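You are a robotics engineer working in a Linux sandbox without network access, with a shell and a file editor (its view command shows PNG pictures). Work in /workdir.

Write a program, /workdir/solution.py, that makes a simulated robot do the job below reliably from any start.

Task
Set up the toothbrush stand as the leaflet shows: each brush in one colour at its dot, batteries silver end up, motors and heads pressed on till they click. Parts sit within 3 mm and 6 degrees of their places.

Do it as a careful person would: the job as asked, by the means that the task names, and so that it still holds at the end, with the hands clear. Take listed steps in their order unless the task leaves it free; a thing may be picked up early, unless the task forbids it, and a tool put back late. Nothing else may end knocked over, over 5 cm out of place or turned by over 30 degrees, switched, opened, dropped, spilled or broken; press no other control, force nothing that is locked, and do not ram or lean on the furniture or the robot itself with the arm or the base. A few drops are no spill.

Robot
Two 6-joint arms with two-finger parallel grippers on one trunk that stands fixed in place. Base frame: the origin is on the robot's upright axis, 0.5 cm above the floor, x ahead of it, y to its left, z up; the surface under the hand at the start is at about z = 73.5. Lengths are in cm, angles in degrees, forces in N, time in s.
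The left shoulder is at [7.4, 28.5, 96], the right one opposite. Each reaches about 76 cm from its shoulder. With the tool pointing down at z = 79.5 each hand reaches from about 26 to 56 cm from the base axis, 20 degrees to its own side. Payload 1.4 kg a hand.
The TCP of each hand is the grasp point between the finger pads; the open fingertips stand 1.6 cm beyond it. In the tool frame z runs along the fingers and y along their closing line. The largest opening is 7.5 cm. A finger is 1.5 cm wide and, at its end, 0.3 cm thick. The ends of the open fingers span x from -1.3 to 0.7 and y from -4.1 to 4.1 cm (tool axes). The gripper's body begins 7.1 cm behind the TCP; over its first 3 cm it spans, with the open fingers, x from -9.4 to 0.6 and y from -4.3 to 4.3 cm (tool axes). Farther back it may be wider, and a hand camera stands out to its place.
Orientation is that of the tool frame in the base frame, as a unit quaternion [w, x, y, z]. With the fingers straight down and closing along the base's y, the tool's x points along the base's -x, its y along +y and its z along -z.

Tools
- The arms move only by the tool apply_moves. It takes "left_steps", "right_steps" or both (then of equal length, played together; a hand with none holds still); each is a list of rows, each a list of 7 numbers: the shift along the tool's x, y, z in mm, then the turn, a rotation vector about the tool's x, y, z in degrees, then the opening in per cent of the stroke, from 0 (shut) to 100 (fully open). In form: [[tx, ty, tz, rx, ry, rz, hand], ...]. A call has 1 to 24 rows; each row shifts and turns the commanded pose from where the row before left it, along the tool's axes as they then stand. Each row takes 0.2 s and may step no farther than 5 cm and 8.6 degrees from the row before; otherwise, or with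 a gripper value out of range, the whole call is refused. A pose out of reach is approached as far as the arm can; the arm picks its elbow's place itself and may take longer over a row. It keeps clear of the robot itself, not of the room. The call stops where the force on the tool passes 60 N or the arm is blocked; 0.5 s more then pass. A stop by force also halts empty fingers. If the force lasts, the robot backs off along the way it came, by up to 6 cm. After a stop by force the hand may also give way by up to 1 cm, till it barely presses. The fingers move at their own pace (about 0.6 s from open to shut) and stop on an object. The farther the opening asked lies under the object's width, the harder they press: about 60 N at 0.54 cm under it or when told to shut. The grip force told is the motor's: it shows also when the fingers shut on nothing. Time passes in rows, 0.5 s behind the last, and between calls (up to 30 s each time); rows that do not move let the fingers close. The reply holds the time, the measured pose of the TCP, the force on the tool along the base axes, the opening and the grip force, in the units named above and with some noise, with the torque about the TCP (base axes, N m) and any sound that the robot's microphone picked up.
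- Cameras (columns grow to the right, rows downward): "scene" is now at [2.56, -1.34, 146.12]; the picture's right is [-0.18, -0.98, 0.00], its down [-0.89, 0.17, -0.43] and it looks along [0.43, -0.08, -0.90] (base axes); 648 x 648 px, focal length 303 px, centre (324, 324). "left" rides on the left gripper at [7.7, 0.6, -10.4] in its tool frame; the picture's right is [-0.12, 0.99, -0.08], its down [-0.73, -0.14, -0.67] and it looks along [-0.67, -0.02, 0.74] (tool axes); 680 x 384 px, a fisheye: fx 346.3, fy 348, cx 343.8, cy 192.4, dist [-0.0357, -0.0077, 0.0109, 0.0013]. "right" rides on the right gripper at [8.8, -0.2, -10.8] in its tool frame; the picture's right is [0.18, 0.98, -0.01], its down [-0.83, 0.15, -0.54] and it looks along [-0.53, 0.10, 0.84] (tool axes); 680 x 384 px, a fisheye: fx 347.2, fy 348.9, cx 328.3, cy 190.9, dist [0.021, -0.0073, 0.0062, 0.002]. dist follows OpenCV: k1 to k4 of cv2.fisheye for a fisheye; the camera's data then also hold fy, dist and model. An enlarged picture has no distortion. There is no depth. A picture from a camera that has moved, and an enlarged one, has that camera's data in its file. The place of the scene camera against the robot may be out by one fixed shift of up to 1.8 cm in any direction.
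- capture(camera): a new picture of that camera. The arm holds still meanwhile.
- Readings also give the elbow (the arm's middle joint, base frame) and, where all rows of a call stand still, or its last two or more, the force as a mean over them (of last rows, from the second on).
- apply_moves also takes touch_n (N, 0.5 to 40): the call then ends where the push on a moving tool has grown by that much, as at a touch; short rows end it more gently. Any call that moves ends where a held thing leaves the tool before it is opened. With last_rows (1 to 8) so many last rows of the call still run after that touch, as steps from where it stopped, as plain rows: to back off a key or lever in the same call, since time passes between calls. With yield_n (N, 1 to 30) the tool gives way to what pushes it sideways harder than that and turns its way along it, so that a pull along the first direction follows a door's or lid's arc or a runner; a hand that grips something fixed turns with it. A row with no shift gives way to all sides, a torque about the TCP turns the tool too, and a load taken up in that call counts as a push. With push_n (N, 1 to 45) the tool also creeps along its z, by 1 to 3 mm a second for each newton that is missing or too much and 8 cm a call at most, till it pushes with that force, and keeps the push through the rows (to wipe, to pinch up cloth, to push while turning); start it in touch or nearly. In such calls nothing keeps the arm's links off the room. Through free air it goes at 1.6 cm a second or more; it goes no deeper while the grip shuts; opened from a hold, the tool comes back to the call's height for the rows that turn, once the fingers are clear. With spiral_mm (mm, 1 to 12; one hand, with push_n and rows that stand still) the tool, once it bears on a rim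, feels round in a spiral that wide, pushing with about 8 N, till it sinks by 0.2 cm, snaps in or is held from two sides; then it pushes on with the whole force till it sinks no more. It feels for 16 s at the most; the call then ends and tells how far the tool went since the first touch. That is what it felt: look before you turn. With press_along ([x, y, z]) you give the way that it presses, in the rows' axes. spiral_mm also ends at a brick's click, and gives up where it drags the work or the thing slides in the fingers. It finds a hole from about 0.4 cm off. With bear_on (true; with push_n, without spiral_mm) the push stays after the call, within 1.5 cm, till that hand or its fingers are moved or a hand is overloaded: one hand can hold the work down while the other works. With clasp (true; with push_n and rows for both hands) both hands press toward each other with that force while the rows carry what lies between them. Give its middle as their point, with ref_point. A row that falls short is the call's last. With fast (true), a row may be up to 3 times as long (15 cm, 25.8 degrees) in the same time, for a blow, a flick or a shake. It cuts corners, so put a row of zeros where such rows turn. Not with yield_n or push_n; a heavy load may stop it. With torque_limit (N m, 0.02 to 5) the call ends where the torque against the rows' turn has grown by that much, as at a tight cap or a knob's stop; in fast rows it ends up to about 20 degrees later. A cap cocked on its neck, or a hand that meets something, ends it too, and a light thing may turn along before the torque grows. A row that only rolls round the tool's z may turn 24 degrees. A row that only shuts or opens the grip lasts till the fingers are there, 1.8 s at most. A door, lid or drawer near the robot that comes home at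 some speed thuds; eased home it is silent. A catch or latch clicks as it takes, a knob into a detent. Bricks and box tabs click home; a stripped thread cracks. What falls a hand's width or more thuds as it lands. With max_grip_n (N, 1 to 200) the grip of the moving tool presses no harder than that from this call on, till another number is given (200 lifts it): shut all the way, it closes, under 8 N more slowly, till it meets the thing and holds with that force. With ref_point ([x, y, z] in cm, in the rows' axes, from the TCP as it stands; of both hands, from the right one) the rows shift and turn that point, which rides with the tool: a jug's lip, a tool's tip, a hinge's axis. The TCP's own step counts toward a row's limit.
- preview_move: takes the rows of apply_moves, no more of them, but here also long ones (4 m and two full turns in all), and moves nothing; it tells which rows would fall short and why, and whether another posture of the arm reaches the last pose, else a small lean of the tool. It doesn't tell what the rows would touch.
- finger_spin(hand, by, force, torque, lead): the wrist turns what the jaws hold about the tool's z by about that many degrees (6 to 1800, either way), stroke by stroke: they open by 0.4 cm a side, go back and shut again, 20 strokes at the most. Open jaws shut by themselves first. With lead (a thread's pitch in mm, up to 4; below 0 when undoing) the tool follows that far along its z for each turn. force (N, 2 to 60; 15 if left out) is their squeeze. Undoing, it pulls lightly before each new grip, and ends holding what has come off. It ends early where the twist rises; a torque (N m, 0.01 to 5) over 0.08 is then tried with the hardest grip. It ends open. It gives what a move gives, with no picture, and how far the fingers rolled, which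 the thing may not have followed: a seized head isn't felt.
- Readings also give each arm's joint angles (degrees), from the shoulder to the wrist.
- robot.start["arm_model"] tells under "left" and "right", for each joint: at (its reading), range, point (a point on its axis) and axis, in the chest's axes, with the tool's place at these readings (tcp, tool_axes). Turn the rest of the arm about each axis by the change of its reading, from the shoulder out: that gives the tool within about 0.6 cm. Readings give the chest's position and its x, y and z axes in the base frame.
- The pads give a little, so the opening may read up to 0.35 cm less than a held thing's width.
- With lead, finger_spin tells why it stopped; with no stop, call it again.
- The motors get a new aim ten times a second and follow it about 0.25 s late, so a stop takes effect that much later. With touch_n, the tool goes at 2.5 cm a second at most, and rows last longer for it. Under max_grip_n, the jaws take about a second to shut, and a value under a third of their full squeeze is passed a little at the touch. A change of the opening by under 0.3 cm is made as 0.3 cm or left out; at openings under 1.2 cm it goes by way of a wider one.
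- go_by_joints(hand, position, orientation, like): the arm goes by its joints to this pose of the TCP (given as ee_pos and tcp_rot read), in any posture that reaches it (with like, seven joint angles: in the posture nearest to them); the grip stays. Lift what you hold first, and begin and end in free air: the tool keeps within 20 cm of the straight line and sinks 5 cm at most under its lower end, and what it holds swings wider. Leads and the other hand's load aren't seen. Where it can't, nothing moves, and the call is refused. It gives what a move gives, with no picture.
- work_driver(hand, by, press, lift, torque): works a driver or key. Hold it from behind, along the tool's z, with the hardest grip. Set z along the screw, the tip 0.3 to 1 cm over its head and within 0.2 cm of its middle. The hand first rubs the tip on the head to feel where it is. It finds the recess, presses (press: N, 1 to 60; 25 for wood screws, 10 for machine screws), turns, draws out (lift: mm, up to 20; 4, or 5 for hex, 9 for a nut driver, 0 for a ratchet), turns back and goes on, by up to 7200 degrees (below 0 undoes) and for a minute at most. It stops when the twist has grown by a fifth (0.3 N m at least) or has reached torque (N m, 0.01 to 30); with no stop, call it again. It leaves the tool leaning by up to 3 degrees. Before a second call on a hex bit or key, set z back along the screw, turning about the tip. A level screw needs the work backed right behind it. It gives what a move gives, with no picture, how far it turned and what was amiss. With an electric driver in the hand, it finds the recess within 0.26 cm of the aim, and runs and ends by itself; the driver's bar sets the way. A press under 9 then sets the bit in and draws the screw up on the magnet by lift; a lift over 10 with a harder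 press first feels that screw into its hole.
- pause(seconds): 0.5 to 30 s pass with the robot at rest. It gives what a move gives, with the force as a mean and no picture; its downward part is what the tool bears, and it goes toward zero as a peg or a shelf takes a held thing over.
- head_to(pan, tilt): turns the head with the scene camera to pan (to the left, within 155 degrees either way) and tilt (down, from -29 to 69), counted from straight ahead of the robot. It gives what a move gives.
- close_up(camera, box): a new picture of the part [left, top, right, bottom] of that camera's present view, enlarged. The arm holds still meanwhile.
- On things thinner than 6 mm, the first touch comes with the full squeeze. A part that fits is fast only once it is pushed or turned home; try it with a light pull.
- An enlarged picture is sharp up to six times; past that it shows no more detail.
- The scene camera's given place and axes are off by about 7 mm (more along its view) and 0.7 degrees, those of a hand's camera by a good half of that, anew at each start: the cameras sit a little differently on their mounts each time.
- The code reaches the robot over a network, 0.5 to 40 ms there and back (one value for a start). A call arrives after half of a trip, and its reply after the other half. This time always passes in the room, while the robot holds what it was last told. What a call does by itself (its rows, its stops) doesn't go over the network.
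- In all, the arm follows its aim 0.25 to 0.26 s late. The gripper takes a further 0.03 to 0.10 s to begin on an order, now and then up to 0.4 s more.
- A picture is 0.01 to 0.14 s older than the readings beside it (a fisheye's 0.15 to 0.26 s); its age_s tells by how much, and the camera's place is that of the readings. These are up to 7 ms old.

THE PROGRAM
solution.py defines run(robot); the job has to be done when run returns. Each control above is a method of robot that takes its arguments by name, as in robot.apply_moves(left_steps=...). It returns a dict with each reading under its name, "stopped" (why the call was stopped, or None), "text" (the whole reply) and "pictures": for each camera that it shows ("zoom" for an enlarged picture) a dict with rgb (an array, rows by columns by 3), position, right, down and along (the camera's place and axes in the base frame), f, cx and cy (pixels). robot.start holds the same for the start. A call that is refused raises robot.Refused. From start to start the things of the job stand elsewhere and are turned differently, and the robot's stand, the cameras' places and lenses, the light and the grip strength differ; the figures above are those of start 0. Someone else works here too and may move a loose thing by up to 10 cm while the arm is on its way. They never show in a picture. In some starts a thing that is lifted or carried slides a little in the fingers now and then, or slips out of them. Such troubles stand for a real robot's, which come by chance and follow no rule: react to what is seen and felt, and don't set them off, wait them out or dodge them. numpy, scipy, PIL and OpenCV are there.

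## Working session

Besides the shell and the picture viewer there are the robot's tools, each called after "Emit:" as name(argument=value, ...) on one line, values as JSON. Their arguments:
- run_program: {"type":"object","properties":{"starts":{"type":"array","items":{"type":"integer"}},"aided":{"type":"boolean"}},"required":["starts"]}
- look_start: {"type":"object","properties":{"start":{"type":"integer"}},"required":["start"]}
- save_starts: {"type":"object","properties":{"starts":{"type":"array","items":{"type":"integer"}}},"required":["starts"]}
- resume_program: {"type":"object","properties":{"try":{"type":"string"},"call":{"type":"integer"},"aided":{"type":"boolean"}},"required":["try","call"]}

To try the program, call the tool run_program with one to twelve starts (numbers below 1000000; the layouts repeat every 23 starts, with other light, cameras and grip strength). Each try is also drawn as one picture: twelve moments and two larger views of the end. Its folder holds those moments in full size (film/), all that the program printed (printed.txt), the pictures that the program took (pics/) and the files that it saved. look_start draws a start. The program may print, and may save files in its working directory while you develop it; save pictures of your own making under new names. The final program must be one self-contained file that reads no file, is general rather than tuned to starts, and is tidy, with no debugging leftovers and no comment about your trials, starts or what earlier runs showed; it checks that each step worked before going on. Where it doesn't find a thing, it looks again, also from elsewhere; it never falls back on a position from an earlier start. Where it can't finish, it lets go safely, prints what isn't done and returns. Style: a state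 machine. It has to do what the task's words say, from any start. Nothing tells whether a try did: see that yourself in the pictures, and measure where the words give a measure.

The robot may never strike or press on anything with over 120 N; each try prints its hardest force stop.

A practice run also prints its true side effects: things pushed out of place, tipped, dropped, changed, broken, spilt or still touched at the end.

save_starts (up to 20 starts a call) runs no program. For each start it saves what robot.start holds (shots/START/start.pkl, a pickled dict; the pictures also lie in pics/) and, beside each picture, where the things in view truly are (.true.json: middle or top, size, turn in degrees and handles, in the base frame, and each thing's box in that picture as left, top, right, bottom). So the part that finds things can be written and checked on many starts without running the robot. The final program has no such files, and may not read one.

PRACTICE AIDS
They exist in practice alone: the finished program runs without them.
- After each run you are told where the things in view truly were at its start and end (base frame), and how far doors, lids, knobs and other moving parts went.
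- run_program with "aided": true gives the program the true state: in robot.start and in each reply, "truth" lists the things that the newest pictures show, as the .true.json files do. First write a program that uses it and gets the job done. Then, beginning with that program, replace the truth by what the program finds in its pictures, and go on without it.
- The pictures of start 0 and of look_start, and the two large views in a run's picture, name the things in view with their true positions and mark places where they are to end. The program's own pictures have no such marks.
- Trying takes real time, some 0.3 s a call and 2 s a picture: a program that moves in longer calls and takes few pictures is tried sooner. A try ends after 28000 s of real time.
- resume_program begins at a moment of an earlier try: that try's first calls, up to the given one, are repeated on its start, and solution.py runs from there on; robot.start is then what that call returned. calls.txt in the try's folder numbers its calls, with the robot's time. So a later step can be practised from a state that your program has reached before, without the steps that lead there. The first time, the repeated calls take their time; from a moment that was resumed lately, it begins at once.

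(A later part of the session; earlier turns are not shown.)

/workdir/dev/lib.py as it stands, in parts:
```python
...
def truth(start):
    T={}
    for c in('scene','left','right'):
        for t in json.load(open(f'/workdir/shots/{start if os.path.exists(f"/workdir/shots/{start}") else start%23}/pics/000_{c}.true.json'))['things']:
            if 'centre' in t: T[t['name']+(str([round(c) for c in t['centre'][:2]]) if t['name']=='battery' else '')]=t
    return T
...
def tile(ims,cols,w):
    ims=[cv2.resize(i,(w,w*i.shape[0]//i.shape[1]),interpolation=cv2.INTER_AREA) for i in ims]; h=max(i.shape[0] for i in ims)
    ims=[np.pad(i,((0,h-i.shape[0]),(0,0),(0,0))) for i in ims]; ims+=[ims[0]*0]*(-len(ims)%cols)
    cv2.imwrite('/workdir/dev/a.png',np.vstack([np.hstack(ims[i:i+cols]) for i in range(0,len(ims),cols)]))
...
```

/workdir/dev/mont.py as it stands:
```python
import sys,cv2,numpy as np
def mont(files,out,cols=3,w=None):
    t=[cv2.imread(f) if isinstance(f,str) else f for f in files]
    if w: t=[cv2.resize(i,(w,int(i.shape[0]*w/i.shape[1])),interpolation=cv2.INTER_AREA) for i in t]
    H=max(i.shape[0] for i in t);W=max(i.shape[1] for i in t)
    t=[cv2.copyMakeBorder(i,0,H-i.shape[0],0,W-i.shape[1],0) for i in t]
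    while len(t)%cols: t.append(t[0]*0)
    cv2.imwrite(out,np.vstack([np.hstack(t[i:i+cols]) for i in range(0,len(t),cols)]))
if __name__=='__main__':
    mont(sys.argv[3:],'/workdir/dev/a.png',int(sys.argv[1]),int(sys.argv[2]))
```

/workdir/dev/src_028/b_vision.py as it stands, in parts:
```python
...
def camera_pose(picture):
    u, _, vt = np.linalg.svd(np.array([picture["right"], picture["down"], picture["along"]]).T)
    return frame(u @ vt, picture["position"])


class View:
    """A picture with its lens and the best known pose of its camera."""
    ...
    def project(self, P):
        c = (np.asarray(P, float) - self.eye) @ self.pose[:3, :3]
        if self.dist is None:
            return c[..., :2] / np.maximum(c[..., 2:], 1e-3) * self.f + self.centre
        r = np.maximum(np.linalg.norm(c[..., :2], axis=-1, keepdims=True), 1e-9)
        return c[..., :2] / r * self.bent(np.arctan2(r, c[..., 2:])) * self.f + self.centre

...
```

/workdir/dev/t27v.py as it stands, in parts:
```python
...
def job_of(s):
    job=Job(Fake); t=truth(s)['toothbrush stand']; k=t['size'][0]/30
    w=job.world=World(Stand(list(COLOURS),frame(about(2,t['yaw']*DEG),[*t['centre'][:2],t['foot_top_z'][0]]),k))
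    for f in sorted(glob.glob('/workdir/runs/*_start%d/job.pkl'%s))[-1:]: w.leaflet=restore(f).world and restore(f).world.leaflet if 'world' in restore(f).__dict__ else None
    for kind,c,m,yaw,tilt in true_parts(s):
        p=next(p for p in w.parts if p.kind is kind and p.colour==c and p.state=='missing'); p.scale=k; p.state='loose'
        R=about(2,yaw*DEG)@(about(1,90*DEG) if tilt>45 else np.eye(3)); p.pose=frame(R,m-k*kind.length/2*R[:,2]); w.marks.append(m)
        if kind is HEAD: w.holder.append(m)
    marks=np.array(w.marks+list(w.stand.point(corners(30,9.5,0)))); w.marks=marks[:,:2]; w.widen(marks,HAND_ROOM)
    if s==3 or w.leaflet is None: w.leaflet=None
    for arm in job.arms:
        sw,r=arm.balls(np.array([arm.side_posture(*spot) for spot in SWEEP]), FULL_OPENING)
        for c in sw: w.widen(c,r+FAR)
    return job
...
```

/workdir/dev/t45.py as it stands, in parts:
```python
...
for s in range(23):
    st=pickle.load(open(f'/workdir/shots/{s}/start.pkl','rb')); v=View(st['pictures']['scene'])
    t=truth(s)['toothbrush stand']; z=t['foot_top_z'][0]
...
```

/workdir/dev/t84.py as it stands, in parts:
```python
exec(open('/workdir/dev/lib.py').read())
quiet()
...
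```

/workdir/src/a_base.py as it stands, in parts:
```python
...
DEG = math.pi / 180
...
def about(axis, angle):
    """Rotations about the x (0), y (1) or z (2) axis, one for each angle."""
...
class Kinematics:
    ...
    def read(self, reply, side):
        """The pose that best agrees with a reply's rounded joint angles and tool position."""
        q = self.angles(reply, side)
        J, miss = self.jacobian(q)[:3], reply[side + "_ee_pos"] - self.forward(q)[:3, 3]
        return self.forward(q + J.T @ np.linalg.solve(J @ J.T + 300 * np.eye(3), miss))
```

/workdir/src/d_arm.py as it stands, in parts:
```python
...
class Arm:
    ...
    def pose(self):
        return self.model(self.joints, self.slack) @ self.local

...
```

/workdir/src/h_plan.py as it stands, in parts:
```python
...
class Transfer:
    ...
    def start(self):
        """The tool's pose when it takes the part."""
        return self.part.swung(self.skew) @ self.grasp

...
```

```bash
cd /workdir && grep -n -E "leg|tight|stop|Fault|fault|RECOVER|daring" runs/033_start45/log.txt | cut -c1-260 | head -50; ls -d runs/*_start22
```

```text
25:[42] tight route 2 2 [3.45 0.51] [17, 15]
65:[69] leg blue handle left cost 12.39 g 110.00 1.10 skew 0.00 None [36.33  2.9  74.61]
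67:[71] REPLY stopped in row 8 (left hand): the arm was blocked; the commanded pose is now the measured one ['the left forearm leant on something, up to 16 N', 'stopped in row 8 (left hand): the arm was blocked; the commanded pose is now the measured one']
68:[71] TROUBLE stopped in row 8 (left hand): the arm was blocked; the commanded pose is now the measured one
69:[71] == RECOVER blue handle t=178 real=265 MB=227/240
73:[76] leg blue handle left cost 12.54 g 110.00 1.10 skew 0.00 None [36.33  2.9  74.61]
75:[76] tight route 2 2 [0.47 2.5 ] [12, 17]
76:[77] REPLY stopped in row 8 (left hand): the arm was blocked; the commanded pose is now the measured one ['the left forearm leant on something, up to 39 N', 'hardest press of base, trunk or arm so far: 35 N', 'stopped in row 8 (left hand): the arm was block
77:[77] TROUBLE stopped in row 8 (left hand): the arm was blocked; the commanded pose is now the measured one
78:[77] == RECOVER blue handle t=198 real=289 MB=228/241
85:[82] leg red handle left cost 1.13 g 10.00 0.70 skew 0.00 1 [36.13 19.71 74.85]
87:[82] tight route 2 2 [0.61 3.45] [12, 17]
112:[97] tight route 2 2 [0.69 3.45] [10, 17]
159:[120] leg green handle left cost 0.28 g 10.00 0.70 skew 0.00 2 [40.51 16.42 74.85]
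161:[120] tight route 2 2 [3.45 0.76] [17, 10]
191:[138] tight route 2 2 [0.82 3.45] [10, 17]
253:[167] leg blue handle left cost 12.40 g 105.00 1.10 skew 0.00 None [26.   13.35 74.61]
255:[167] tight route 2 2 [3.45 0.76] [17, 10]
259:[171] REPLY stopped in row 5 (left hand): the arm was blocked; the commanded pose is now the measured one ['the left forearm leant on something, up to 54 N', 'hardest press of base, trunk or arm so far: 35 N', 'stopped in row 5 (left hand): the arm was blo
260:[171] TROUBLE stopped in row 5 (left hand): the arm was blocked; the commanded pose is now the measured one
261:[171] == RECOVER blue handle t=329 real=439 MB=244/275
268:[176] leg blue handle left cost 11.97 g 105.00 1.10 skew 0.00 None [26.   13.35 74.61]
270:[177] REPLY stopped in row 7 (left hand): the arm was blocked; the commanded pose is now the measured one ['the left forearm leant on something, up to 47 N', 'hardest press of base, trunk or arm so far: 35 N', 'stopped in row 7 (left hand): the arm was blo
271:[177] TROUBLE stopped in row 7 (left hand): the arm was blocked; the commanded pose is now the measured one
272:[177] == RECOVER blue handle t=348 real=464 MB=244/275
276:[181] REPLY stopped in row 5 (left hand): the arm was blocked; the commanded pose is now the measured one ['the left forearm leant on something, up to 15 N', 'hardest press of base, trunk or arm so far: 35 N', 'stopped in row 5 (left hand): the arm was blo
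277:[181] TROUBLE stopped in row 5 (left hand): the arm was blocked; the commanded pose is now the measured one
278:[181] == RECOVER blue handle t=352 real=466 MB=244/275
285:[186] leg blue handle left cost 12.22 g 105.00 1.10 skew 0.00 None [26.   13.35 74.61]
287:[187] REPLY stopped in row 6 (left hand): the arm was blocked (hand on something outside); the commanded pose is now the measured one ['the left forearm leant on something, up to 40 N', 'hardest press of base, trunk or arm so far: 35 N', 'stopped in row 6 
288:[187] TROUBLE stopped in row 6 (left hand): the arm was blocked (hand on something outside); the commanded pose is now the measured one
289:[187] == RECOVER blue handle t=372 real=493 MB=244/275
296:[192] leg blue handle left cost 12.23 g 105.00 1.10 skew 0.00 None [26.   13.35 74.61]
298:[193] REPLY stopped in row 6 (left hand): the arm was blocked; the commanded pose is now the measured one ['the left forearm leant on something, up to 32 N', 'hardest press of base, trunk or arm so far: 35 N', 'stopped in row 6 (left hand): the arm was blo
299:[193] TROUBLE stopped in row 6 (left hand): the arm was blocked; the commanded pose is now the measured one
300:[193] == RECOVER blue handle t=392 real=519 MB=244/275
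307:[198] leg blue handle left cost 12.04 g 105.00 1.10 skew 0.00 None [26.   13.35 74.61]
309:[199] REPLY stopped in row 6 (left hand): the arm was blocked; the commanded pose is now the measured one ['the left forearm leant on something, up to 20 N', 'hardest press of base, trunk or arm so far: 35 N', 'stopped in row 6 (left hand): the arm was blo
310:[199] TROUBLE stopped in row 6 (left hand): the arm was blocked; the commanded pose is now the measured one
311:[199] == RECOVER blue handle t=413 real=545 MB=244/275
318:[204] leg blue handle left cost 11.94 g 105.00 1.10 skew 0.00 None [26.   13.35 74.61]
320:[205] REPLY stopped in row 6 (left hand): the arm was blocked; the commanded pose is now the measured one ['the left forearm leant on something, up to 37 N', 'hardest press of base, trunk or arm so far: 35 N', 'stopped in row 6 (left hand): the arm was blo
321:[205] TROUBLE stopped in row 6 (left hand): the arm was blocked; the commanded pose is now the measured one
322:[205] == RECOVER blue handle t=434 real=571 MB=244/275
329:[210] leg blue handle left cost 11.85 g 105.00 1.10 skew 0.00 None [26.   13.35 74.61]
331:[211] REPLY stopped in row 5 (left hand): the arm was blocked; the commanded pose is now the measured one ['the left forearm leant on something, up to 20 N', 'hardest press of base, trunk or arm so far: 35 N', 'stopped in row 5 (left hand): the arm was blo
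332:[211] TROUBLE stopped in row 5 (left hand): the arm was blocked; the commanded pose is now the measured one
333:[211] == RECOVER blue handle t=456 real=602 MB=244/275
340:[216] leg blue handle left cost 11.86 g 105.00 1.10 skew 0.00 None [26.   13.35 74.61]
342:[217] REPLY stopped in row 6 (left hand): the arm was blocked; the commanded pose is now the measured one ['the left forearm leant on something, up to 24 N', 'hardest press of base, trunk or arm so far: 35 N', 'stopped in row 6 (left hand): the arm was blo
runs/010_start22
runs/022_start22
```

```bash
cd /workdir && cat src/g_find.py && sed -n 300,335p src/k_job.py
```

```text
# ------------------------------------------------------ finding loose parts

def open_map(view):
    """The pixels that the robot doesn't hide."""
    if view.open is None:
        step = max(4, round(view.f[0] / 90))
        uv = np.stack(np.meshgrid(*(np.arange(step / 2, n, step) for n in view.size)), -1)
        hidden = np.isfinite(cast(view.screens, view.eye, view.rays(uv.reshape(-1, 2)))[0]).reshape(uv.shape[:2])
        view.open = cv2.resize(cv2.dilate(hidden.astype(np.float32), np.ones((3, 3))), tuple(view.size)) < 0.5
    return view.open


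def colour_masks(view, colour):
    """The pixels that plainly show a colour, and those that may."""
    if colour != "black":
        return paint_map(view) == PAINT_ID[colour]
    if view.dark is None:
        light = cv2.GaussianBlur(tone(LINEAR)[view.rgb.max(2)], (0, 0), 0.9)
        small = cv2.resize(light, None, fx=90 / view.f[0], fy=90 / view.f[0], interpolation=cv2.INTER_AREA)
        ground = cv2.resize(cv2.morphologyEx(small, cv2.MORPH_CLOSE, np.ones((13, 13))), tuple(view.size))
        view.dark = np.array([light < ground - 0.6, light < ground - 0.42]) & (paint_map(view)[0] == 0) & open_map(view)
    return view.dark


def lying(part, middle, course, roll=0.0):
    """The pose of a part on its side, with its top pointing along course."""
    R = about(2, course) @ about(1, 90 * DEG) @ about(2, roll + (90 * DEG if part.kind is TUBE else 0))
    return frame(R, middle - part.scale * part.kind.patch * R[:, 2])


def slid(part, eye, ray, level=60):
    """The part's pose with its middle brought onto a line of sight; a rise counts level times as much as a level shift."""
    steep = ray * [1, 1, level]
    return shifted(part.pose, eye + ray * ((part.middle - eye) @ steep) / (ray @ steep) - part.middle)


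class Patch:
    """The pixels of one colour around a line of sight, as seen square on."""
    HALF = 40

    def __init__(self, view, colour, point, width):
        self.eye, self.axes = view.eye, turn_onto(UP, point - view.eye)
        self.step = width / norm(point - view.eye) / (2 * self.HALF)
        ticks = np.arange(-self.HALF, self.HALF + 1) * self.step
        grid = np.stack([*np.meshgrid(ticks, ticks), np.ones((len(ticks),) * 2)], -1)
        uv = view.project(view.eye + grid @ self.axes.T).astype(np.float32)
        self.mask, faint, seen = (cv2.remap(m.view(np.uint8), uv, None, cv2.INTER_NEAREST)
                                  for m in (*colour_masks(view, colour), open_map(view)))
        self.seen = seen | self.mask
        self.faint = cv2.morphologyEx(faint & self.seen, cv2.MORPH_CLOSE, np.ones((3, 3)))

    def lay(self, part, slack):
        """Slides the part, nearly level, by up to slack cells, to cover the colour best. Returns the overlap, 0 to 1."""
        image = np.zeros_like(self.mask)
        lumps = [((part.point(P) - self.eye) @ self.axes, paint) for s in part.shapes for P, paint in s.lumps]
        for P, paint in sorted(lumps, key=lambda lump: -lump[0][:, 2].mean()):
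            outline = cv2.convexHull(np.int32(16 * (P[:, :2] / P[:, 2:] / self.step + self.HALF)))
            cv2.fillConvexPoly(image, outline, int(paint), shift=4)
        image = image[slack:-slack, slack:-slack]
        own = np.uint8(image == PAINT_ID[part.colour])
        rim = cv2.dilate(np.uint8(image > 0), np.ones((7, 7))) - own
        hit, spill, shown = (cv2.matchTemplate(a, b, cv2.TM_CCORR)
                             for a, b in ((self.faint, own), (self.mask, rim), (self.seen, own)))
        overlap = hit / (np.maximum(shown, 0.75 * own.sum()) + spill + 4)
        row, column = np.unravel_index(overlap.argmax(), overlap.shape)
        now = (part.middle - self.eye) @ self.axes
        part.pose = slid(part, self.eye, self.axes @ (now / now[2] + self.step * np.array([column - slack, row - slack, 0])))
        return float(overlap.max())


def resting(part, sideways, upward=0.1):
    """The leeway of a part that rests on a level top."""
    return leeway([sideways, sideways, upward], [0.3, 0.3, 15]) if part.upright else leeway([sideways, sideways, upward], [2, 2, 10])


@dataclass(eq=False)
class Glimpse:
    """One reading of a patch of colour in a view."""
    merit: float
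    part: Part
    view: View
    blob: tuple


def glimpses(view, colour, stand, known, on_table):
    """The parts of one colour that a view seems to show, besides the known ones."""
    table, scale, found = stand.pose[2, 3], stand.scale, []
    for pixels in sorted(blobs(colour_masks(view, colour)[0]), key=len, reverse=True)[:25]:
        uv = pixels.mean(0)
        if np.mean(cast(known, view.eye, view.rays(pixels[::1 + len(pixels) // 60]))[1] == PAINT_ID[colour]) > 0.4:
            continue
        for kind in KINDS_OF[colour]:
            point = view.on_level(uv, table + kind.patch)
            size = len(pixels) * view.pixel_size(point) ** 2 / (2 * kind.radius * kind.length)
            if not (0.08 < size < 2.2 and view.rays(uv)[2] < -0.3 and on_table(point)):
                continue
            part, patch = Part(kind, colour, None, scale), Patch(view, colour, point, 2.1 * kind.length)
            foot = table + scale * HOLDER_TOP * (kind is HEAD)
            spot = view.on_level(uv, foot + scale * kind.patch) * [1, 1, 0] + foot * UP
            for poses in ([frame(about(2, a * DEG), spot) for a in range(0, 180, 20 if kind is TUBE else 180)],
                          [lying(part, view.on_level(uv, table + scale * kind.radius), a * DEG) for a in range(0, 360, 24)]):
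                part, tries = copy.copy(part), []
                for part.pose in poses:
                    tries.append((patch.lay(part, 12), part.pose))
                part.pose = max(tries, key=lambda t: t[0])[1]
                overlap = patch.lay(part, 3)
                if overlap > 0.5:
                    fit = Fit().loosen(part, resting(part, 0.5)).watch([view], [part], [stand, *known])
                    merit = overlap * fit.solve(narrowing(view, point, 0.55, 3)).share(part)
                    found.append(Glimpse(merit - (0.25 if part.upright or kind is MOTOR else 0.33), part, view, (view, *uv)))
    return [glimpse for glimpse in found if glimpse.merit > 0]


LEAFLET_WIDTH, LEAFLET_SLANT, LEAFLET_LEAN = 42, 0.78, 36 * DEG    # the slant is given in widths


def slopes_on(views, plane):
    """How plainly the brightness rises along the columns and the rows of a grid of points, in the mean of some views."""
    sums, count = 0, 1
    for view in views:
        glare = cv2.erode(view.rgb.min(2), np.ones((9, 9))) >= 235
        flat, seen = spread_on(plane, view, tone(view.level(1).mean(2)), open_map(view) & ~glare)
        slope = np.array(np.gradient(cv2.GaussianBlur(flat, (0, 0), 1.0))[::-1])
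        sums, count = sums + seen * slope / (np.hypot(*slope) + 0.03), count + seen
    return sums / count


def print_on(views, plane):
    """How densely a grid of points is covered with thin dark lines, in the mean of some views."""
    sums, count = 0, 1
    for view in views:
        ink = cv2.morphologyEx(tone(view.level(1).mean(2)), cv2.MORPH_BLACKHAT, np.ones((9, 9))) > 0.12
        density = np.minimum(cv2.GaussianBlur(np.float32(ink), (0, 0), view.f[0] / 30) * 7, 1)
        flat, seen = spread_on(plane, view, density, open_map(view))
        sums, count = sums + seen * flat, count + seen
    return sums / count


def spread_on(plane, view, image, usable):
    """What an image of the view shows at a grid of points, and which of them fall on its usable pixels."""
    uv = view.project(plane).astype(np.float32)
    seen = cv2.remap(np.float32(usable), uv, None, cv2.INTER_NEAREST)
    return cv2.remap(image, uv, None, cv2.INTER_LINEAR), cv2.erode(seen, np.ones((5, 5)))


def leaflet_foot(views, stand):
    """The middle of the leaflet's foot, with x pointing back: a long bright edge behind the stand, with print over it."""
    cell, half, heights = 0.5, 110, (6, 13, 20)
    ticks = np.arange(-half, half + 1) * cell
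    plane = np.stack([*np.meshgrid(ticks, ticks), np.zeros((len(ticks),) * 2)], -1) + stand.pose[:3, 3]
    maps = np.array([*slopes_on(views, plane), *(print_on(views, plane + h * UP) for h in heights)])
    maps[:2, (np.abs(stand.local(plane)[..., :2]) < (17, 9)).all(2)] = 0
    best = (0.08, None)
    for course in np.arange(-80, 81, 1.5) * DEG:
        T = frame(about(2, course), stand.pose[:3, 3])
        at = np.float32((plane - T[:3, 3]) @ T[:2, :3].T / cell + half)
        turned = [cv2.blur(cv2.remap(m, at, None, cv2.INTER_LINEAR), (1, int(LEAFLET_WIDTH / cell))) for m in maps]
        printed = [np.roll(m, -round(h * math.tan(LEAFLET_LEAN) / cell), 1) for m, h in zip(turned[2:], heights)]
        score = (turned[0] * T[0, 0] + turned[1] * T[1, 0]) * np.prod(np.abs(printed), 0) ** (1 / len(printed))
        score *= (ticks > 8) / (1 + (ticks[:, None] / 25) ** 4)
        row, column = np.unravel_index(score.argmax(), score.shape)
        best = max(best, (score.max(), T @ frame(p=[ticks[column], ticks[row], 0])), key=lambda found: found[0])
    log('leaflet', best[0], None if best[1] is None else (best[1][:2, 3], bearing(best[1][:, 0]) / DEG))  #DBG
    return best[1]


def find_leaflet(views, stand):
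    """The leaflet's sheet as a list of one body or none; its z runs up the sheet, and its scale is its width."""
    foot = leaflet_foot(views, stand)
    if foot is None:
        return []
    sheet, across = foot @ frame(about(1, LEAFLET_LEAN)), np.arange(-30, 30, 0.3)
    y, z = np.meshgrid(across, np.arange(0, 16, 0.3))
    rise = slopes_on(views, apply(sheet, np.stack([0 * y, y, z], -1)))[0].mean(0)
    scores = (rise[:, None] - rise) * (np.abs(across - across[:, None] - LEAFLET_WIDTH) < 5.5)
    right, left = across[list(np.unravel_index(scores.argmax(), scores.shape))]
    log('sheet', right, left, scores.max(), rise.max(), rise.min())  #DBG
    return [Body([Hull(corners(0.004, 1, LEAFLET_SLANT), "white")], sheet @ frame(p=[0, (left + right) / 2, 0]), left - right)]


def shows(view, part, others):
    """Whether the part's colour is where it should be in a view: True, False, or None if the view can't tell."""
    points = part.point(np.outer(part.kind.patch * np.array([0.5, 0.8, 1.2, 1.5]), UP))
    uv, away = view.project(points), np.linalg.norm(points - view.eye, axis=1)
    if not view.inside(uv, 8).all() or view.pixel_size(points[0]) > 0.17 or abs(unit(points[0] - view.eye) @ part.axis) > 0.95:
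        return None
    u, v = uv.round().astype(int).T
    if not open_map(view)[v, u].all() or (cast(others, view.eye, unit(points - view.eye))[0] < away).any():
        return None
    r = math.ceil(0.8 / view.pixel_size(points[0]))
    mask = colour_masks(view, part.colour)[1]
    return sum(mask[max(b - r, 0):b + r, max(a - r, 0):a + r].any() for a, b in zip(u, v)) >= 2


def census(views, wanted, known, stand, leaflet, shoulders):
    """Looks in some views for the wanted parts, and sets those that it finds where it finds them."""
    def on_table(p):
        if cast(leaflet, view.eye, unit(p - view.eye)[None])[0] < norm(p - view.eye):
            return False
        return p[0] > -12 and min(norm((p - s)[:2]) for s in shoulders) < 85

    def clash(a, b):
        return norm((a.middle - b.middle)[:2]) < 0.9 * (a.kind.radius + b.kind.radius) + 0.3

    def alike(a, b):
        return ((a.kind, a.colour) == (b.kind, b.colour) and a.axis @ b.axis > 0.85
                and norm(a.middle - b.middle) < 0.9 + 0.5 * a.kind.radius)

    def score(lead):
        """What speaks for a part, from patches that no other part explains, less the views that speak against it."""
        backing = [g for g in groups[lead] if g.blob not in explained]
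        return sum(max((g.merit for g in backing if g.view is v), default=0) for v in views) - 0.3 * against[lead]

    seen = []
    for view, colour in itertools.product(views, sorted({part.colour for part in wanted})):
        if colour not in view.glimpses:
            view.glimpses[colour] = glimpses(view, colour, stand, known, on_table)
        seen += view.glimpses[colour]
    groups = {lead: [g for g in seen if alike(g.part, lead.part)] for lead in seen}
    against = {lead: [shows(v, lead.part, [stand, *known, *leaflet]) for v in views].count(False)
               for lead, group in groups.items() if lead.merit >= max(g.merit for g in group)}
    taken, explained = list(known), set()
    while against and max(map(score, against)) > 0.15:
        lead = max(against, key=score)
        found, group = copy.copy(lead.part), groups[lead]
        weights = [g.merit * (unit(g.part.middle - g.view.eye)[2] / g.view.pixel_size(g.part.middle)) ** 2 for g in group]
        found.pose = shifted(found.pose, np.average([g.part.middle for g in group], 0, weights) - found.middle)
        part = next((p for p in wanted if p not in taken and (p.kind, p.colour) == (found.kind, found.colour)), None)
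        log('census', found, score(lead), found.middle, found.upright, part is not None)  #DBG
        if part and not any(clash(found, other) for other in taken):
            part.pose, part.scale, part.state = found.pose, found.scale, "loose"
            taken.append(part)
        if any(alike(found, other) for other in taken):
            explained |= {g.blob for g in group}
        del against[lead]
        world.marks = marks[:, :2]
        world.widen(marks, HAND_ROOM)
        for arm in self.arms:
            sweep, radii = arm.balls(np.array([arm.side_posture(*spot) for spot in SWEEP]), FULL_OPENING)
            for centres in sweep:
                world.widen(centres, radii + FAR)
        checkpoint(self, True)  #DBG
        self.views = []
        return State.CHOOSE

    def choose(self):
        """Plans the next leg, in the leaflet's order."""
        self.busy, parts = False, self.world.parts
        held = next((p for p in parts if p.state == "held"), None)
        for arm in self.arms:
            if "pop" in arm.heard and not held:
                arm.heard.remove("pop")
                self.world.doubt_clicks()
        todo = next(filter(None, ([p for p in parts if p.kind in step and p.state != "home"] for step in STEPS)), [])
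        todo.sort(key=lambda p: (len(p.failures) // 2, not (self.leg and p is self.leg.part)))
        if self.world.stand_lost:
            return State.SEARCH
        if held:
            leg = self.leg.pecks < len(FEELING) and self.plan(held) or Planner(self.world, held, self.arms, self.leg).aside()
        elif not todo:
            return State.INSPECT
        elif any(p.state == "missing" and not p.sought for p in parts):
            return State.SEARCH
        else:
            leg = next(filter(None, itertools.chain(map(self.plan, todo), map(self.clear_way, todo))), None)
        if not leg and any(p.state == "missing" and p.sought < 3 for p in todo):
            return State.SEARCH
        if not leg:
            self.world.daring += 1
            return State.CHOOSE if self.world.daring <= MOST_DARING else State.FINISH
        self.leg, self.busy = leg, True
```

```bash
cd /workdir && sed -n 26,72p runs/033_start45/log.txt | cut -c1-200; cat dev/lib.py; ls shots/22 shots/22/pics; ls dev
```

```text
[45] moved before picture 0.04
[45] sight [633 725] [ 0.1   0.35 -0.2  -0.2   0.37 -0.25]
[49] sight [646 697] [-0.04 -0.21 -0.24  0.47  0.25 -0.13]
[53] sight [582 696] [ 0.22  0.22  0.44 -0.61  0.69  0.1 ]
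[59] sight [641 755] [ 0.31 -0.22  0.13 -0.09  0.17  0.42]
[63] sight [550 593] [-0.03 -0.11 -0.04  0.2  -0.07  0.14]
[67] moved before picture 0.04
[67] sight [743 808] [ 0.09 -0.14  0.01  0.34 -0.23  0.23]
[69] calibration 15 [35.25 20.11 73.32] -36.93 0.956 sd [0.34 0.29 0.26 0.29 0.22] [-0.42  0.16 -0.14  1.95 -0.6   2.1 ] [ 0.85  0.26 -0.24  0.47  3.82  0.12]
[69] == FIND  t=141 real=115 MB=171/184
[69] leaflet 0.40 (array([50.41, 36.55]), 37.0)
[69] sheet -23.40 23.40 0.7882043 0.39785638 -0.39034793
[69] census battery 4.53 [64.28 -9.21 75.74] True True
[69] census tube 4.14 [69.83 10.88 78.88] True True
[69] census red motor 3.92 [37.97 40.09 74.58] False True
[69] census green handle 3.82 [46.17 22.85 76.75] True True
[69] census red handle 3.59 [33.91 -9.42 76.75] True True
[69] census red head 3.49 [56.59  2.76 77.14] True True
[69] census blue head 3.31 [56.27 -0.33 77.13] True True
[69] census beaker 3.30 [33.43 59.61 77.43] True True
[69] census battery 3.07 [41.31 26.29 75.74] True True
[69] census battery 2.85 [26.56 17.04 75.74] True True
[69] census green head 2.82 [61.08 -1.19 77.13] True True
[69] census blue motor 2.32 [18.86 59.82 74.58] False True
[69] census green motor 2.08 [19.5  48.11 74.6 ] False True
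[69] census battery 0.37 [  4.52 -65.75  74.05] False False
[69] census blue handle 0.32 [-7.23 63.77 74.57] False True
[69] census battery 0.32 [ 15.12 -18.62  75.73] True False
[69] census battery 0.30 [53.92 -1.48 75.74] True False
[69] census blue motor 0.29 [15.19 61.94 74.68] False False
[69] census battery 0.27 [38.72 62.25 74.09] False False
[69] census blue head 0.24 [13.96 62.01 74.04] False False
[69] census battery 0.24 [ -4.27 -77.1   75.75] True False
[69] census battery 0.21 [55.64 -5.55 75.74] True False
[69] census battery 0.19 [ -8.36 -70.62  75.91] True False
[69] census battery 0.16 [  6.05 -63.68  75.78] True False
[69] census battery 0.15 [  0.59 -69.17  73.88] False False
[69] census blue handle 0.15 [-5.39 63.23 74.57] False False
[69] == CHOOSE  t=141 real=232 MB=217/233
[69] leg blue handle left cost 12.39 g 110.00 1.10 skew 0.00 None [36.33  2.9  74.61]
[69] == APPROACH blue handle t=141 real=249 MB=227/240
[71] REPLY stopped in row 8 (left hand): the arm was blocked; the commanded pose is now the measured one ['the left forearm leant on something, up to 16 N', 'stopped in row 8 (left hand): the arm was 
[71] TROUBLE stopped in row 8 (left hand): the arm was blocked; the commanded pose is now the measured one
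[71] == RECOVER blue handle t=178 real=265 MB=227/240
[72] REPLY None ['the left forearm leant on something, up to 5 N']
[75] REPLY None ['the left forearm leant on something, up to 8 N']
[76] == CHOOSE blue handle t=184 real=268 MB=227/240
import pickle,json,glob,sys,time,os
for _f in sorted(glob.glob('/workdir/src/*.py')): exec(compile(open(_f).read(),_f,'exec'))
sys.path.insert(0,'/workdir/dev')
from mont import mont
DBG['file']=sys.stdout
def quiet(): DBG['file']=open('/dev/null','w')
def draw(view,bodies,others=(),z=1,col=(0,255,255),sp=5):
    im=cv2.resize(view.rgb[:,:,::-1],None,fx=z,fy=z,interpolation=cv2.INTER_CUBIC).copy()
    for b in bodies:
        o=Outline(view,b,[x for x in (*bodies,*others) if x is not b],sp)
        for u in view.project(o.P): cv2.circle(im,tuple(int(x) for x in np.round(((u+.5)*z-.5)*16)),12,col,-1,cv2.LINE_AA,4)
    return im
def records(run):
    out=[]
    with open(run+'/rec.pkl','rb') as f:
        while True:
            try: out.append(pickle.load(f))
            except EOFError: break
    fs=sorted((f for f in glob.glob(run+'/pics/*.png') if not os.path.basename(f).startswith('000_')),key=lambda f:int(os.path.basename(f).split('_')[0]))
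    es=[e for e in out[1:] if e['r'] and e['r']['pictures']]
    for e,f in zip(es,fs[len(fs)-len(es):]): e['file']=f
    return out
class End(BaseException): pass
class Replay:
    class Refused(Exception): pass
    def __init__(s,run):
        s.replay=True; s.run=run; s.L=records(run); s.i=0; s.start=s.full(s.L[0])
    def full(s,e):
        r=dict(e['r']); r['pictures']={c:dict(p,rgb=cv2.imread(e.get('file') or '%s/pics/000_%s.png'%(s.run,c))[:,:,::-1].copy()) for c,p in r['pictures'].items()}; return r
    def __getattr__(s,name):
        def call(**k):
            s.i+=1
            if s.i>=len(s.L) or s.L[s.i]['name']!=name: raise End(s.i,name)
            if s.L[s.i]['r'] is None: raise s.Refused()
            return s.full(s.L[s.i])
        return call
def truth(start):
    T={}
    for c in('scene','left','right'):
        for t in json.load(open(f'/workdir/shots/{start if os.path.exists(f"/workdir/shots/{start}") else start%23}/pics/000_{c}.true.json'))['things']:
            if 'centre' in t: T[t['name']+(str([round(c) for c in t['centre'][:2]]) if t['name']=='battery' else '')]=t
    return T
def shape_ba(items,build,par,names,iters=3,reach=2,prior=None):
    """items: (view, body, others, info); frees each body's pose and the named parameters"""
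    for it in range(iters):
        base=build(par); pert=[build({**par,n:par[n]+1e-5}) for n in names]
        H=np.eye(len(names))*4.0; g=np.zeros(len(names)); keep=[]; res=[]
        for v,b,oth,info in items:
            b.shapes=base
            o=Outline(v,b,oth,4.0,1.3)
            if len(o.P)<10: continue
            step=4.0*v.pixel_size(b.point(b.shapes[0].middle))
            off,pw=o.match(1,reach); pk=range(len(off)),(pw**2/(1+(off/(.4*reach))**2)**1.5).argmax(1); off,pw=off[pk],pw[pk]; G=o.gradient(); P0=b.edges(v.eye,step)[0]
            cols=[]
            for s in pert:
                P1=Body(s,b.pose,b.scale).edges(v.eye,step)[0]
                cols.append(((P1-P0)[o.index]*G).sum(1)/1e-5 if P1.shape==P0.shape and np.abs(P1-P0).max()<1e-3 else None)
            if any(c is None for c in cols): continue
            A=np.array(cols).T; J=np.c_[G,np.cross(o.P-b.pose[:3,3],G)]
            w=pw/(1+(off/(0.4*reach))**2)**1.5
            Hi=np.linalg.inv((J.T*w)@J+info); C=(A.T*w)@J
            H+=(A.T*w)@A-C@Hi@C.T; g+=(A.T*w)@off-C@Hi@((J.T*w)@off)
            keep.append((b,Hi,J,w,off,A)); res.append(off[pw>.3])
        d=np.linalg.solve(H,g)
        for n,x in zip(names,d): par[n]+=x
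        for b,Hi,J,w,off,A in keep: b.pose=nudged(b.pose,Hi@((J.T*w)@(off-A@d)))
    sd=np.sqrt(np.diag(np.linalg.inv(H)))
    print(len(keep),'med res %.2f'%np.median(np.abs(np.concatenate(res))),' '.join('%s=%.3f(%.3f)'%(n,par[n],s) for n,s in zip(names,sd)))
    base=build(par)
    for v,b,_,_ in items: b.shapes=base
View.open=None
def true_parts(start):
    out=[]
    for n,t in truth(start).items():
        for k in (HANDLE,BATTERY,MOTOR,HEAD,TUBE,BEAKER):
            if k.name in t['name']:
                c='black' if k is BATTERY else t['name'].split()[0]
                out.append((k,c,np.array(t['centre']),t['yaw'],t['tilt']))
    return out
View.dark=None
_recs={}
def at(run,n):
    """the job at the picture call n, and the view of that call"""
    run=run if run.startswith('/') else glob.glob('/workdir/runs/'+run)[0]
    if run not in _recs: _recs[run]={e['n']:e for e in records(run)}
    job=restore(run+'/ck/v_%d.pkl'%n); e=_recs[run][n]
    arm=job.arms[e['k']['camera']=='right']
    pic=dict(list(e['r']['pictures'].values())[0],rgb=cv2.imread(e['file'])[:,:,::-1].copy())
    v=HandView(pic,arm); v.n=n
    if job.leg: v.focus=job.leg.part.middle
    return job,v
def show(*a): pass
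def tile(ims,cols,w):
    ims=[cv2.resize(i,(w,w*i.shape[0]//i.shape[1]),interpolation=cv2.INTER_AREA) for i in ims]; h=max(i.shape[0] for i in ims)
    ims=[np.pad(i,((0,h-i.shape[0]),(0,0),(0,0))) for i in ims]; ims+=[ims[0]*0]*(-len(ims)%cols)
    cv2.imwrite('/workdir/dev/a.png',np.vstack([np.hstack(ims[i:i+cols]) for i in range(0,len(ims),cols)]))
U=np.repeat([1,DEG],3)
def moves(run,job,side):
    """(n, aim joints, read joints, reply) for each move of an arm"""
    arm=job.arms[side=='right']; aim=arm.aim; out=[]
    for e in records(run):
        if not e['r']: continue
        if e['name']=='go_by_joints' and e['k']['hand']==side:
            w,x,y,z=e['k']['orientation']; aim=frame(Rotation.from_quat([x,y,z,w]).as_matrix(),e['k']['position'])
        elif e['name']=='apply_moves' and side+'_steps' in e['k']:
            for r in e['k'][side+'_steps']: aim=aim@frame(rot(np.radians(r[3:6])),np.array(r[:3])/10)
        else: continue
        out.append((e['n'],arm.kin.inverse(aim)[0],arm.kin.inverse(read_pose(e['r'],side))[0],e['r']))
    return out
def read_pose(reply, side):
    w, x, y, z = reply[side + "_tcp_rot"]
    return frame(Rotation.from_quat([x, y, z, w]).as_matrix(), reply[side + "_ee_pos"])
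def history(run,pat=''):
    last={}
    for e in records(run if run.startswith('/') else glob.glob('/workdir/runs/'+run)[0]):
        for t in (e['r'] or {}).get('truth') or []:
            if 'centre' not in t or pat not in t['name']: continue
            v=np.r_[t['centre'],t['tilt']/20,t['yaw']/20 if t['name'].endswith(('stand','head','tube')) else 0]
            if not any(np.abs(v-o).max()<.15 for o in last.setdefault(t['name'],[])[-(6 if t['name']=='battery' else 1):]):
                last[t['name']].append(v); print(e['n'],t['name'],t['centre'],t['yaw'],t['tilt'],t['foot_top_z'])

def true_at(run,n,name):
    run=run if run.startswith('/') else glob.glob('/workdir/runs/'+run)[0]
    if run not in _recs: _recs[run]={e['n']:e for e in records(run)}
    return [t for t in _recs[run][n]['r']['truth'] if re.search(name,t['name']) and 'centre' in t]
import re
_reps={}
def resume(run,n):
    """the job at checkpoint n with a robot that replays the calls after it"""
    run=run if run.startswith('/') else glob.glob('/workdir/runs/'+run)[0]
    if run not in _reps: _reps.clear(); _reps[run]=Replay(run)
    R=_reps[run]; R.i=next(i for i,e in enumerate(R.L) if e['n']==n)
    return restore(run+'/ck/ck_%d.pkl'%n,R),R
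def true_near(R,name):
    for e in R.L[R.i::-1]:
        for t in (e['r'] or {}).get('truth') or []:
            if t['name'].endswith(name) and 'centre' in t: return t
shots/22:
pics
start.pkl

shots/22/pics:
000_left.json
000_left.png
000_left.true.json
000_right.json
000_right.png
000_right.true.json
000_scene.json
000_scene.png
000_scene.true.json
D.pkl
a.png
an2.py
an4.py
b_vision_old.txt
ba.py
bound.pkl
build.py
cal6.pkl
common.py
e2.py
e3.py
e4.py
e5.py
ed.py
explib.py
j0
j1
j10
j11
j12
j13
j2
j3
j4
j5
j7
j8
lay.png
layouts.py
legs.py
lg.sh
lib.py
mont.py
p1.py
p10.py
p11.py
p12.py
p13.py
p14.py
p15.py
p16.py
p17.py
p18.py
p19.py
p2.py
p20.py
p3.py
p4.py
p5.py
p6.py
p7.py
p8.py
p9.py
probe.py
raw.py
sol_031.py
src_019
src_020
src_022
src_023
src_028
t1.py
t10.py
t11.py
t12.py
t13.py
t14.py
t15.py
t16.py
t17.py
t18.py
t19.py
t2.py
t20.py
t21.py
t22.py
t23.py
t24.py
t25.py
t26.py
t27.py
t27v.py
t28.py
t3.py
t30.py
t31.py
t32.py
t33.py
t34.py
t35.py
t36.py
t37.py
t38.py
t39.py
t4.py
t40.py
t41.py
t42.py
t43.py
t44.py
t45.py
t46.py
t47.py
t5.py
t50.py
t51.py
t52.py
t53.py
t54.py
t55.py
t56.py
t57.py
t58.py
t59.py
t6.py
t60.py
t61.py
t62.py
t63.py
t64.py
t65.py
t66.py
t67.py
t68.py
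t69.py
t7.py
t70.py
t71.py
t72.py
t73.py
t74.py
t75.py
t76.py
t77.py
t78.py
t79.py
t8.py
t80.py
t81.py
t82.py
t83.py
t84.py
t9.py
t_kin.py
tr.sh
x.py
```

```bash
cd /workdir && head -40 dev/layouts.py; grep -l bound.pkl dev/*.py; cat > dev/t85.py <<'E'
exec(open('/workdir/dev/lib.py').read())
ims=[]
for s in range(23):
    st=pickle.load(open(f'/workdir/shots/{s}/start.pkl','rb')); T=truth(s)
    p=st['pictures']['scene']; v=View(p,camera_pose(p))
    S=T['toothbrush stand']; L=next((t for n,t in T.items() if 'leaflet' in n),None)
    z=S['foot_top_z'][0]
    k=2.0
    X,Y=np.meshgrid(130-np.arange(0,170*k)/k,130-np.arange(0,260*k)/k,indexing='ij')
    P=np.stack([X,Y,0*X+z],-1)
    uv=v.project(P).astype(np.float32); ok=((P-v.eye)@v.pose[:3,2])>1
    im=cv2.remap(p['rgb'][:,:,::-1].copy(),uv,None,cv2.INTER_LINEAR)*ok[...,None]; im=np.ascontiguousarray(im,np.uint8)
    f=lambda q:(int((130-q[1])*k),int((130-q[0])*k))
    for n,t in T.items(): cv2.circle(im,f(t['centre']),3,(0,255,255),-1)
    cv2.circle(im,f((0,0)),5,(0,0,255),-1)
    if L:
        R=about(2,L['yaw']*DEG); c=np.array(L['centre'])
        pts=np.array([f(c+R@(np.array([a,b,0])*L['size']/2)) for a,b in((1,1),(1,-1),(-1,-1),(-1,1))])
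        cv2.polylines(im,[pts],True,(255,0,255),1)
    cv2.putText(im,str(s),(5,30),0,1,(0,255,0),2)
    print(s,S['centre'],S['yaw'],L and (L['centre'],L['yaw'],L['size']))
    ims.append(im)
tile(ims[:12],4,500); os.rename('/workdir/dev/a.png','/workdir/dev/b.png'); tile(ims[12:],4,500)
E
python3 dev/t85.py
```

```text
import json,glob,pickle
import numpy as np, cv2
tiles=[]
for s in range(23):
    th={}
    for c in ('scene','left','right'):
        for t in json.load(open(f'shots/{s}/pics/000_{c}.true.json'))['things']:
            th[(t['name'],tuple(t['centre']))]=t
    d=pickle.load(open(f'shots/{s}/start.pkl','rb'))
    print('START',s,d['left_ee_pos'],d['right_ee_pos'],d.get('head pan, tilt'),len(th))
    im=np.full((300,500,3),230,np.uint8)
    def P(x,y): return (int(250-y*3.7),int(290-x*3.7))
    for k,t in sorted(th.items()):
        if s<0: print('   ',t['name'],t['centre'],t['size'],t['yaw'],t['tilt'])
        n=t['name']
        if 'yaw' not in t: print('   ??',t); continue
        if (t['tilt']!=0 and 'motor' not in n) or ('motor' in n and t['tilt']!=90) or not any(w in n for w in ('brush','battery','spares','teal tooth','yellow rins')): print('   !!',t)
        col=(0,0,0)
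        for w,c in dict(blue=(255,0,0),red=(0,0,255),green=(0,160,0),yellow=(0,200,200),teal=(160,160,0),orange=(0,128,255),purple=(160,0,160)).items():
            if w in n: col=c
        x,y,_=t['centre']; a=np.radians(t['yaw'])
        sx,sy=t['size'][:2]
        if t['tilt']>45 and t['tilt']<135: sx=t['size'][2]
        u=np.array([np.cos(a),np.sin(a)]);v=np.array([-u[1],u[0]])
        pts=np.array([P(*(np.array([x,y])+i*sx/2*u+j*sy/2*v)) for i,j in((1,1),(1,-1),(-1,-1),(-1,1))])
        cv2.polylines(im,[pts],True,col,1)
    for y in(30,-30): cv2.circle(im,P(6,y),5,(0,0,0),-1); cv2.circle(im,P(6,y),int(50*3.7),(150,150,150),1)
    cv2.putText(im,str(s),(5,20),0,0.7,(0,0,0),2)
    cv2.rectangle(im,(0,0),(499,299),(0,0,0))
    tiles.append(im)
tiles.append(tiles[0]*0)
cv2.imwrite('dev/lay.png',np.vstack([np.hstack(tiles[i*4:i*4+4]) for i in range(6)]))
dev/t76.py
dev/t77.py
dev/t78.py
dev/t79.py
0 [34.9, -6.0, 75.6] -118.0 None
1 [46.9, 2.2, 76.5] -73.0 None
2 [38.7, 4.9, 75.1] 108.0 None
3 [43.1, 7.9, 76.3] 98.0 None
4 [31.2, 13.1, 75.0] -99.0 None
5 [37.4, 15.4, 76.7] -79.0 None
6 [44.9, 0.6, 75.6] -89.0 None
7 [30.5, 5.4, 76.6] -85.0 ([61.3, 16.0, 88.3], -84.0, [43.5, 19.9, 27.5])
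8 [38.4, -2.0, 76.1] -90.0 None
9 [31.2, 4.9, 75.6] -102.0 None
10 [39.2, 10.1, 75.1] -85.0 ([71.0, 10.1, 87.5], -88.0, [45.4, 20.8, 28.7])
11 [41.1, -8.2, 76.7] -20.0 None
12 [35.5, 21.0, 75.1] -67.0 None
13 [45.5, 4.6, 75.2] -80.0 None
14 [40.8, 16.8, 76.7] -95.0 ([73.4, 19.3, 87.7], -75.0, [41.4, 19.0, 26.1])
15 [44.7, 0.4, 75.0] -100.0 None
16 [45.5, -6.0, 75.1] -125.0 None
17 [46.9, -22.0, 75.7] -100.0 None
18 [36.2, 1.5, 75.7] -101.0 None
19 [34.7, -7.1, 75.3] -79.0 None
20 [37.9, -3.6, 75.6] 69.0 None
21 [37.9, -6.5, 76.7] -93.0 None
22 [35.5, 20.4, 75.4] -37.0 None
```

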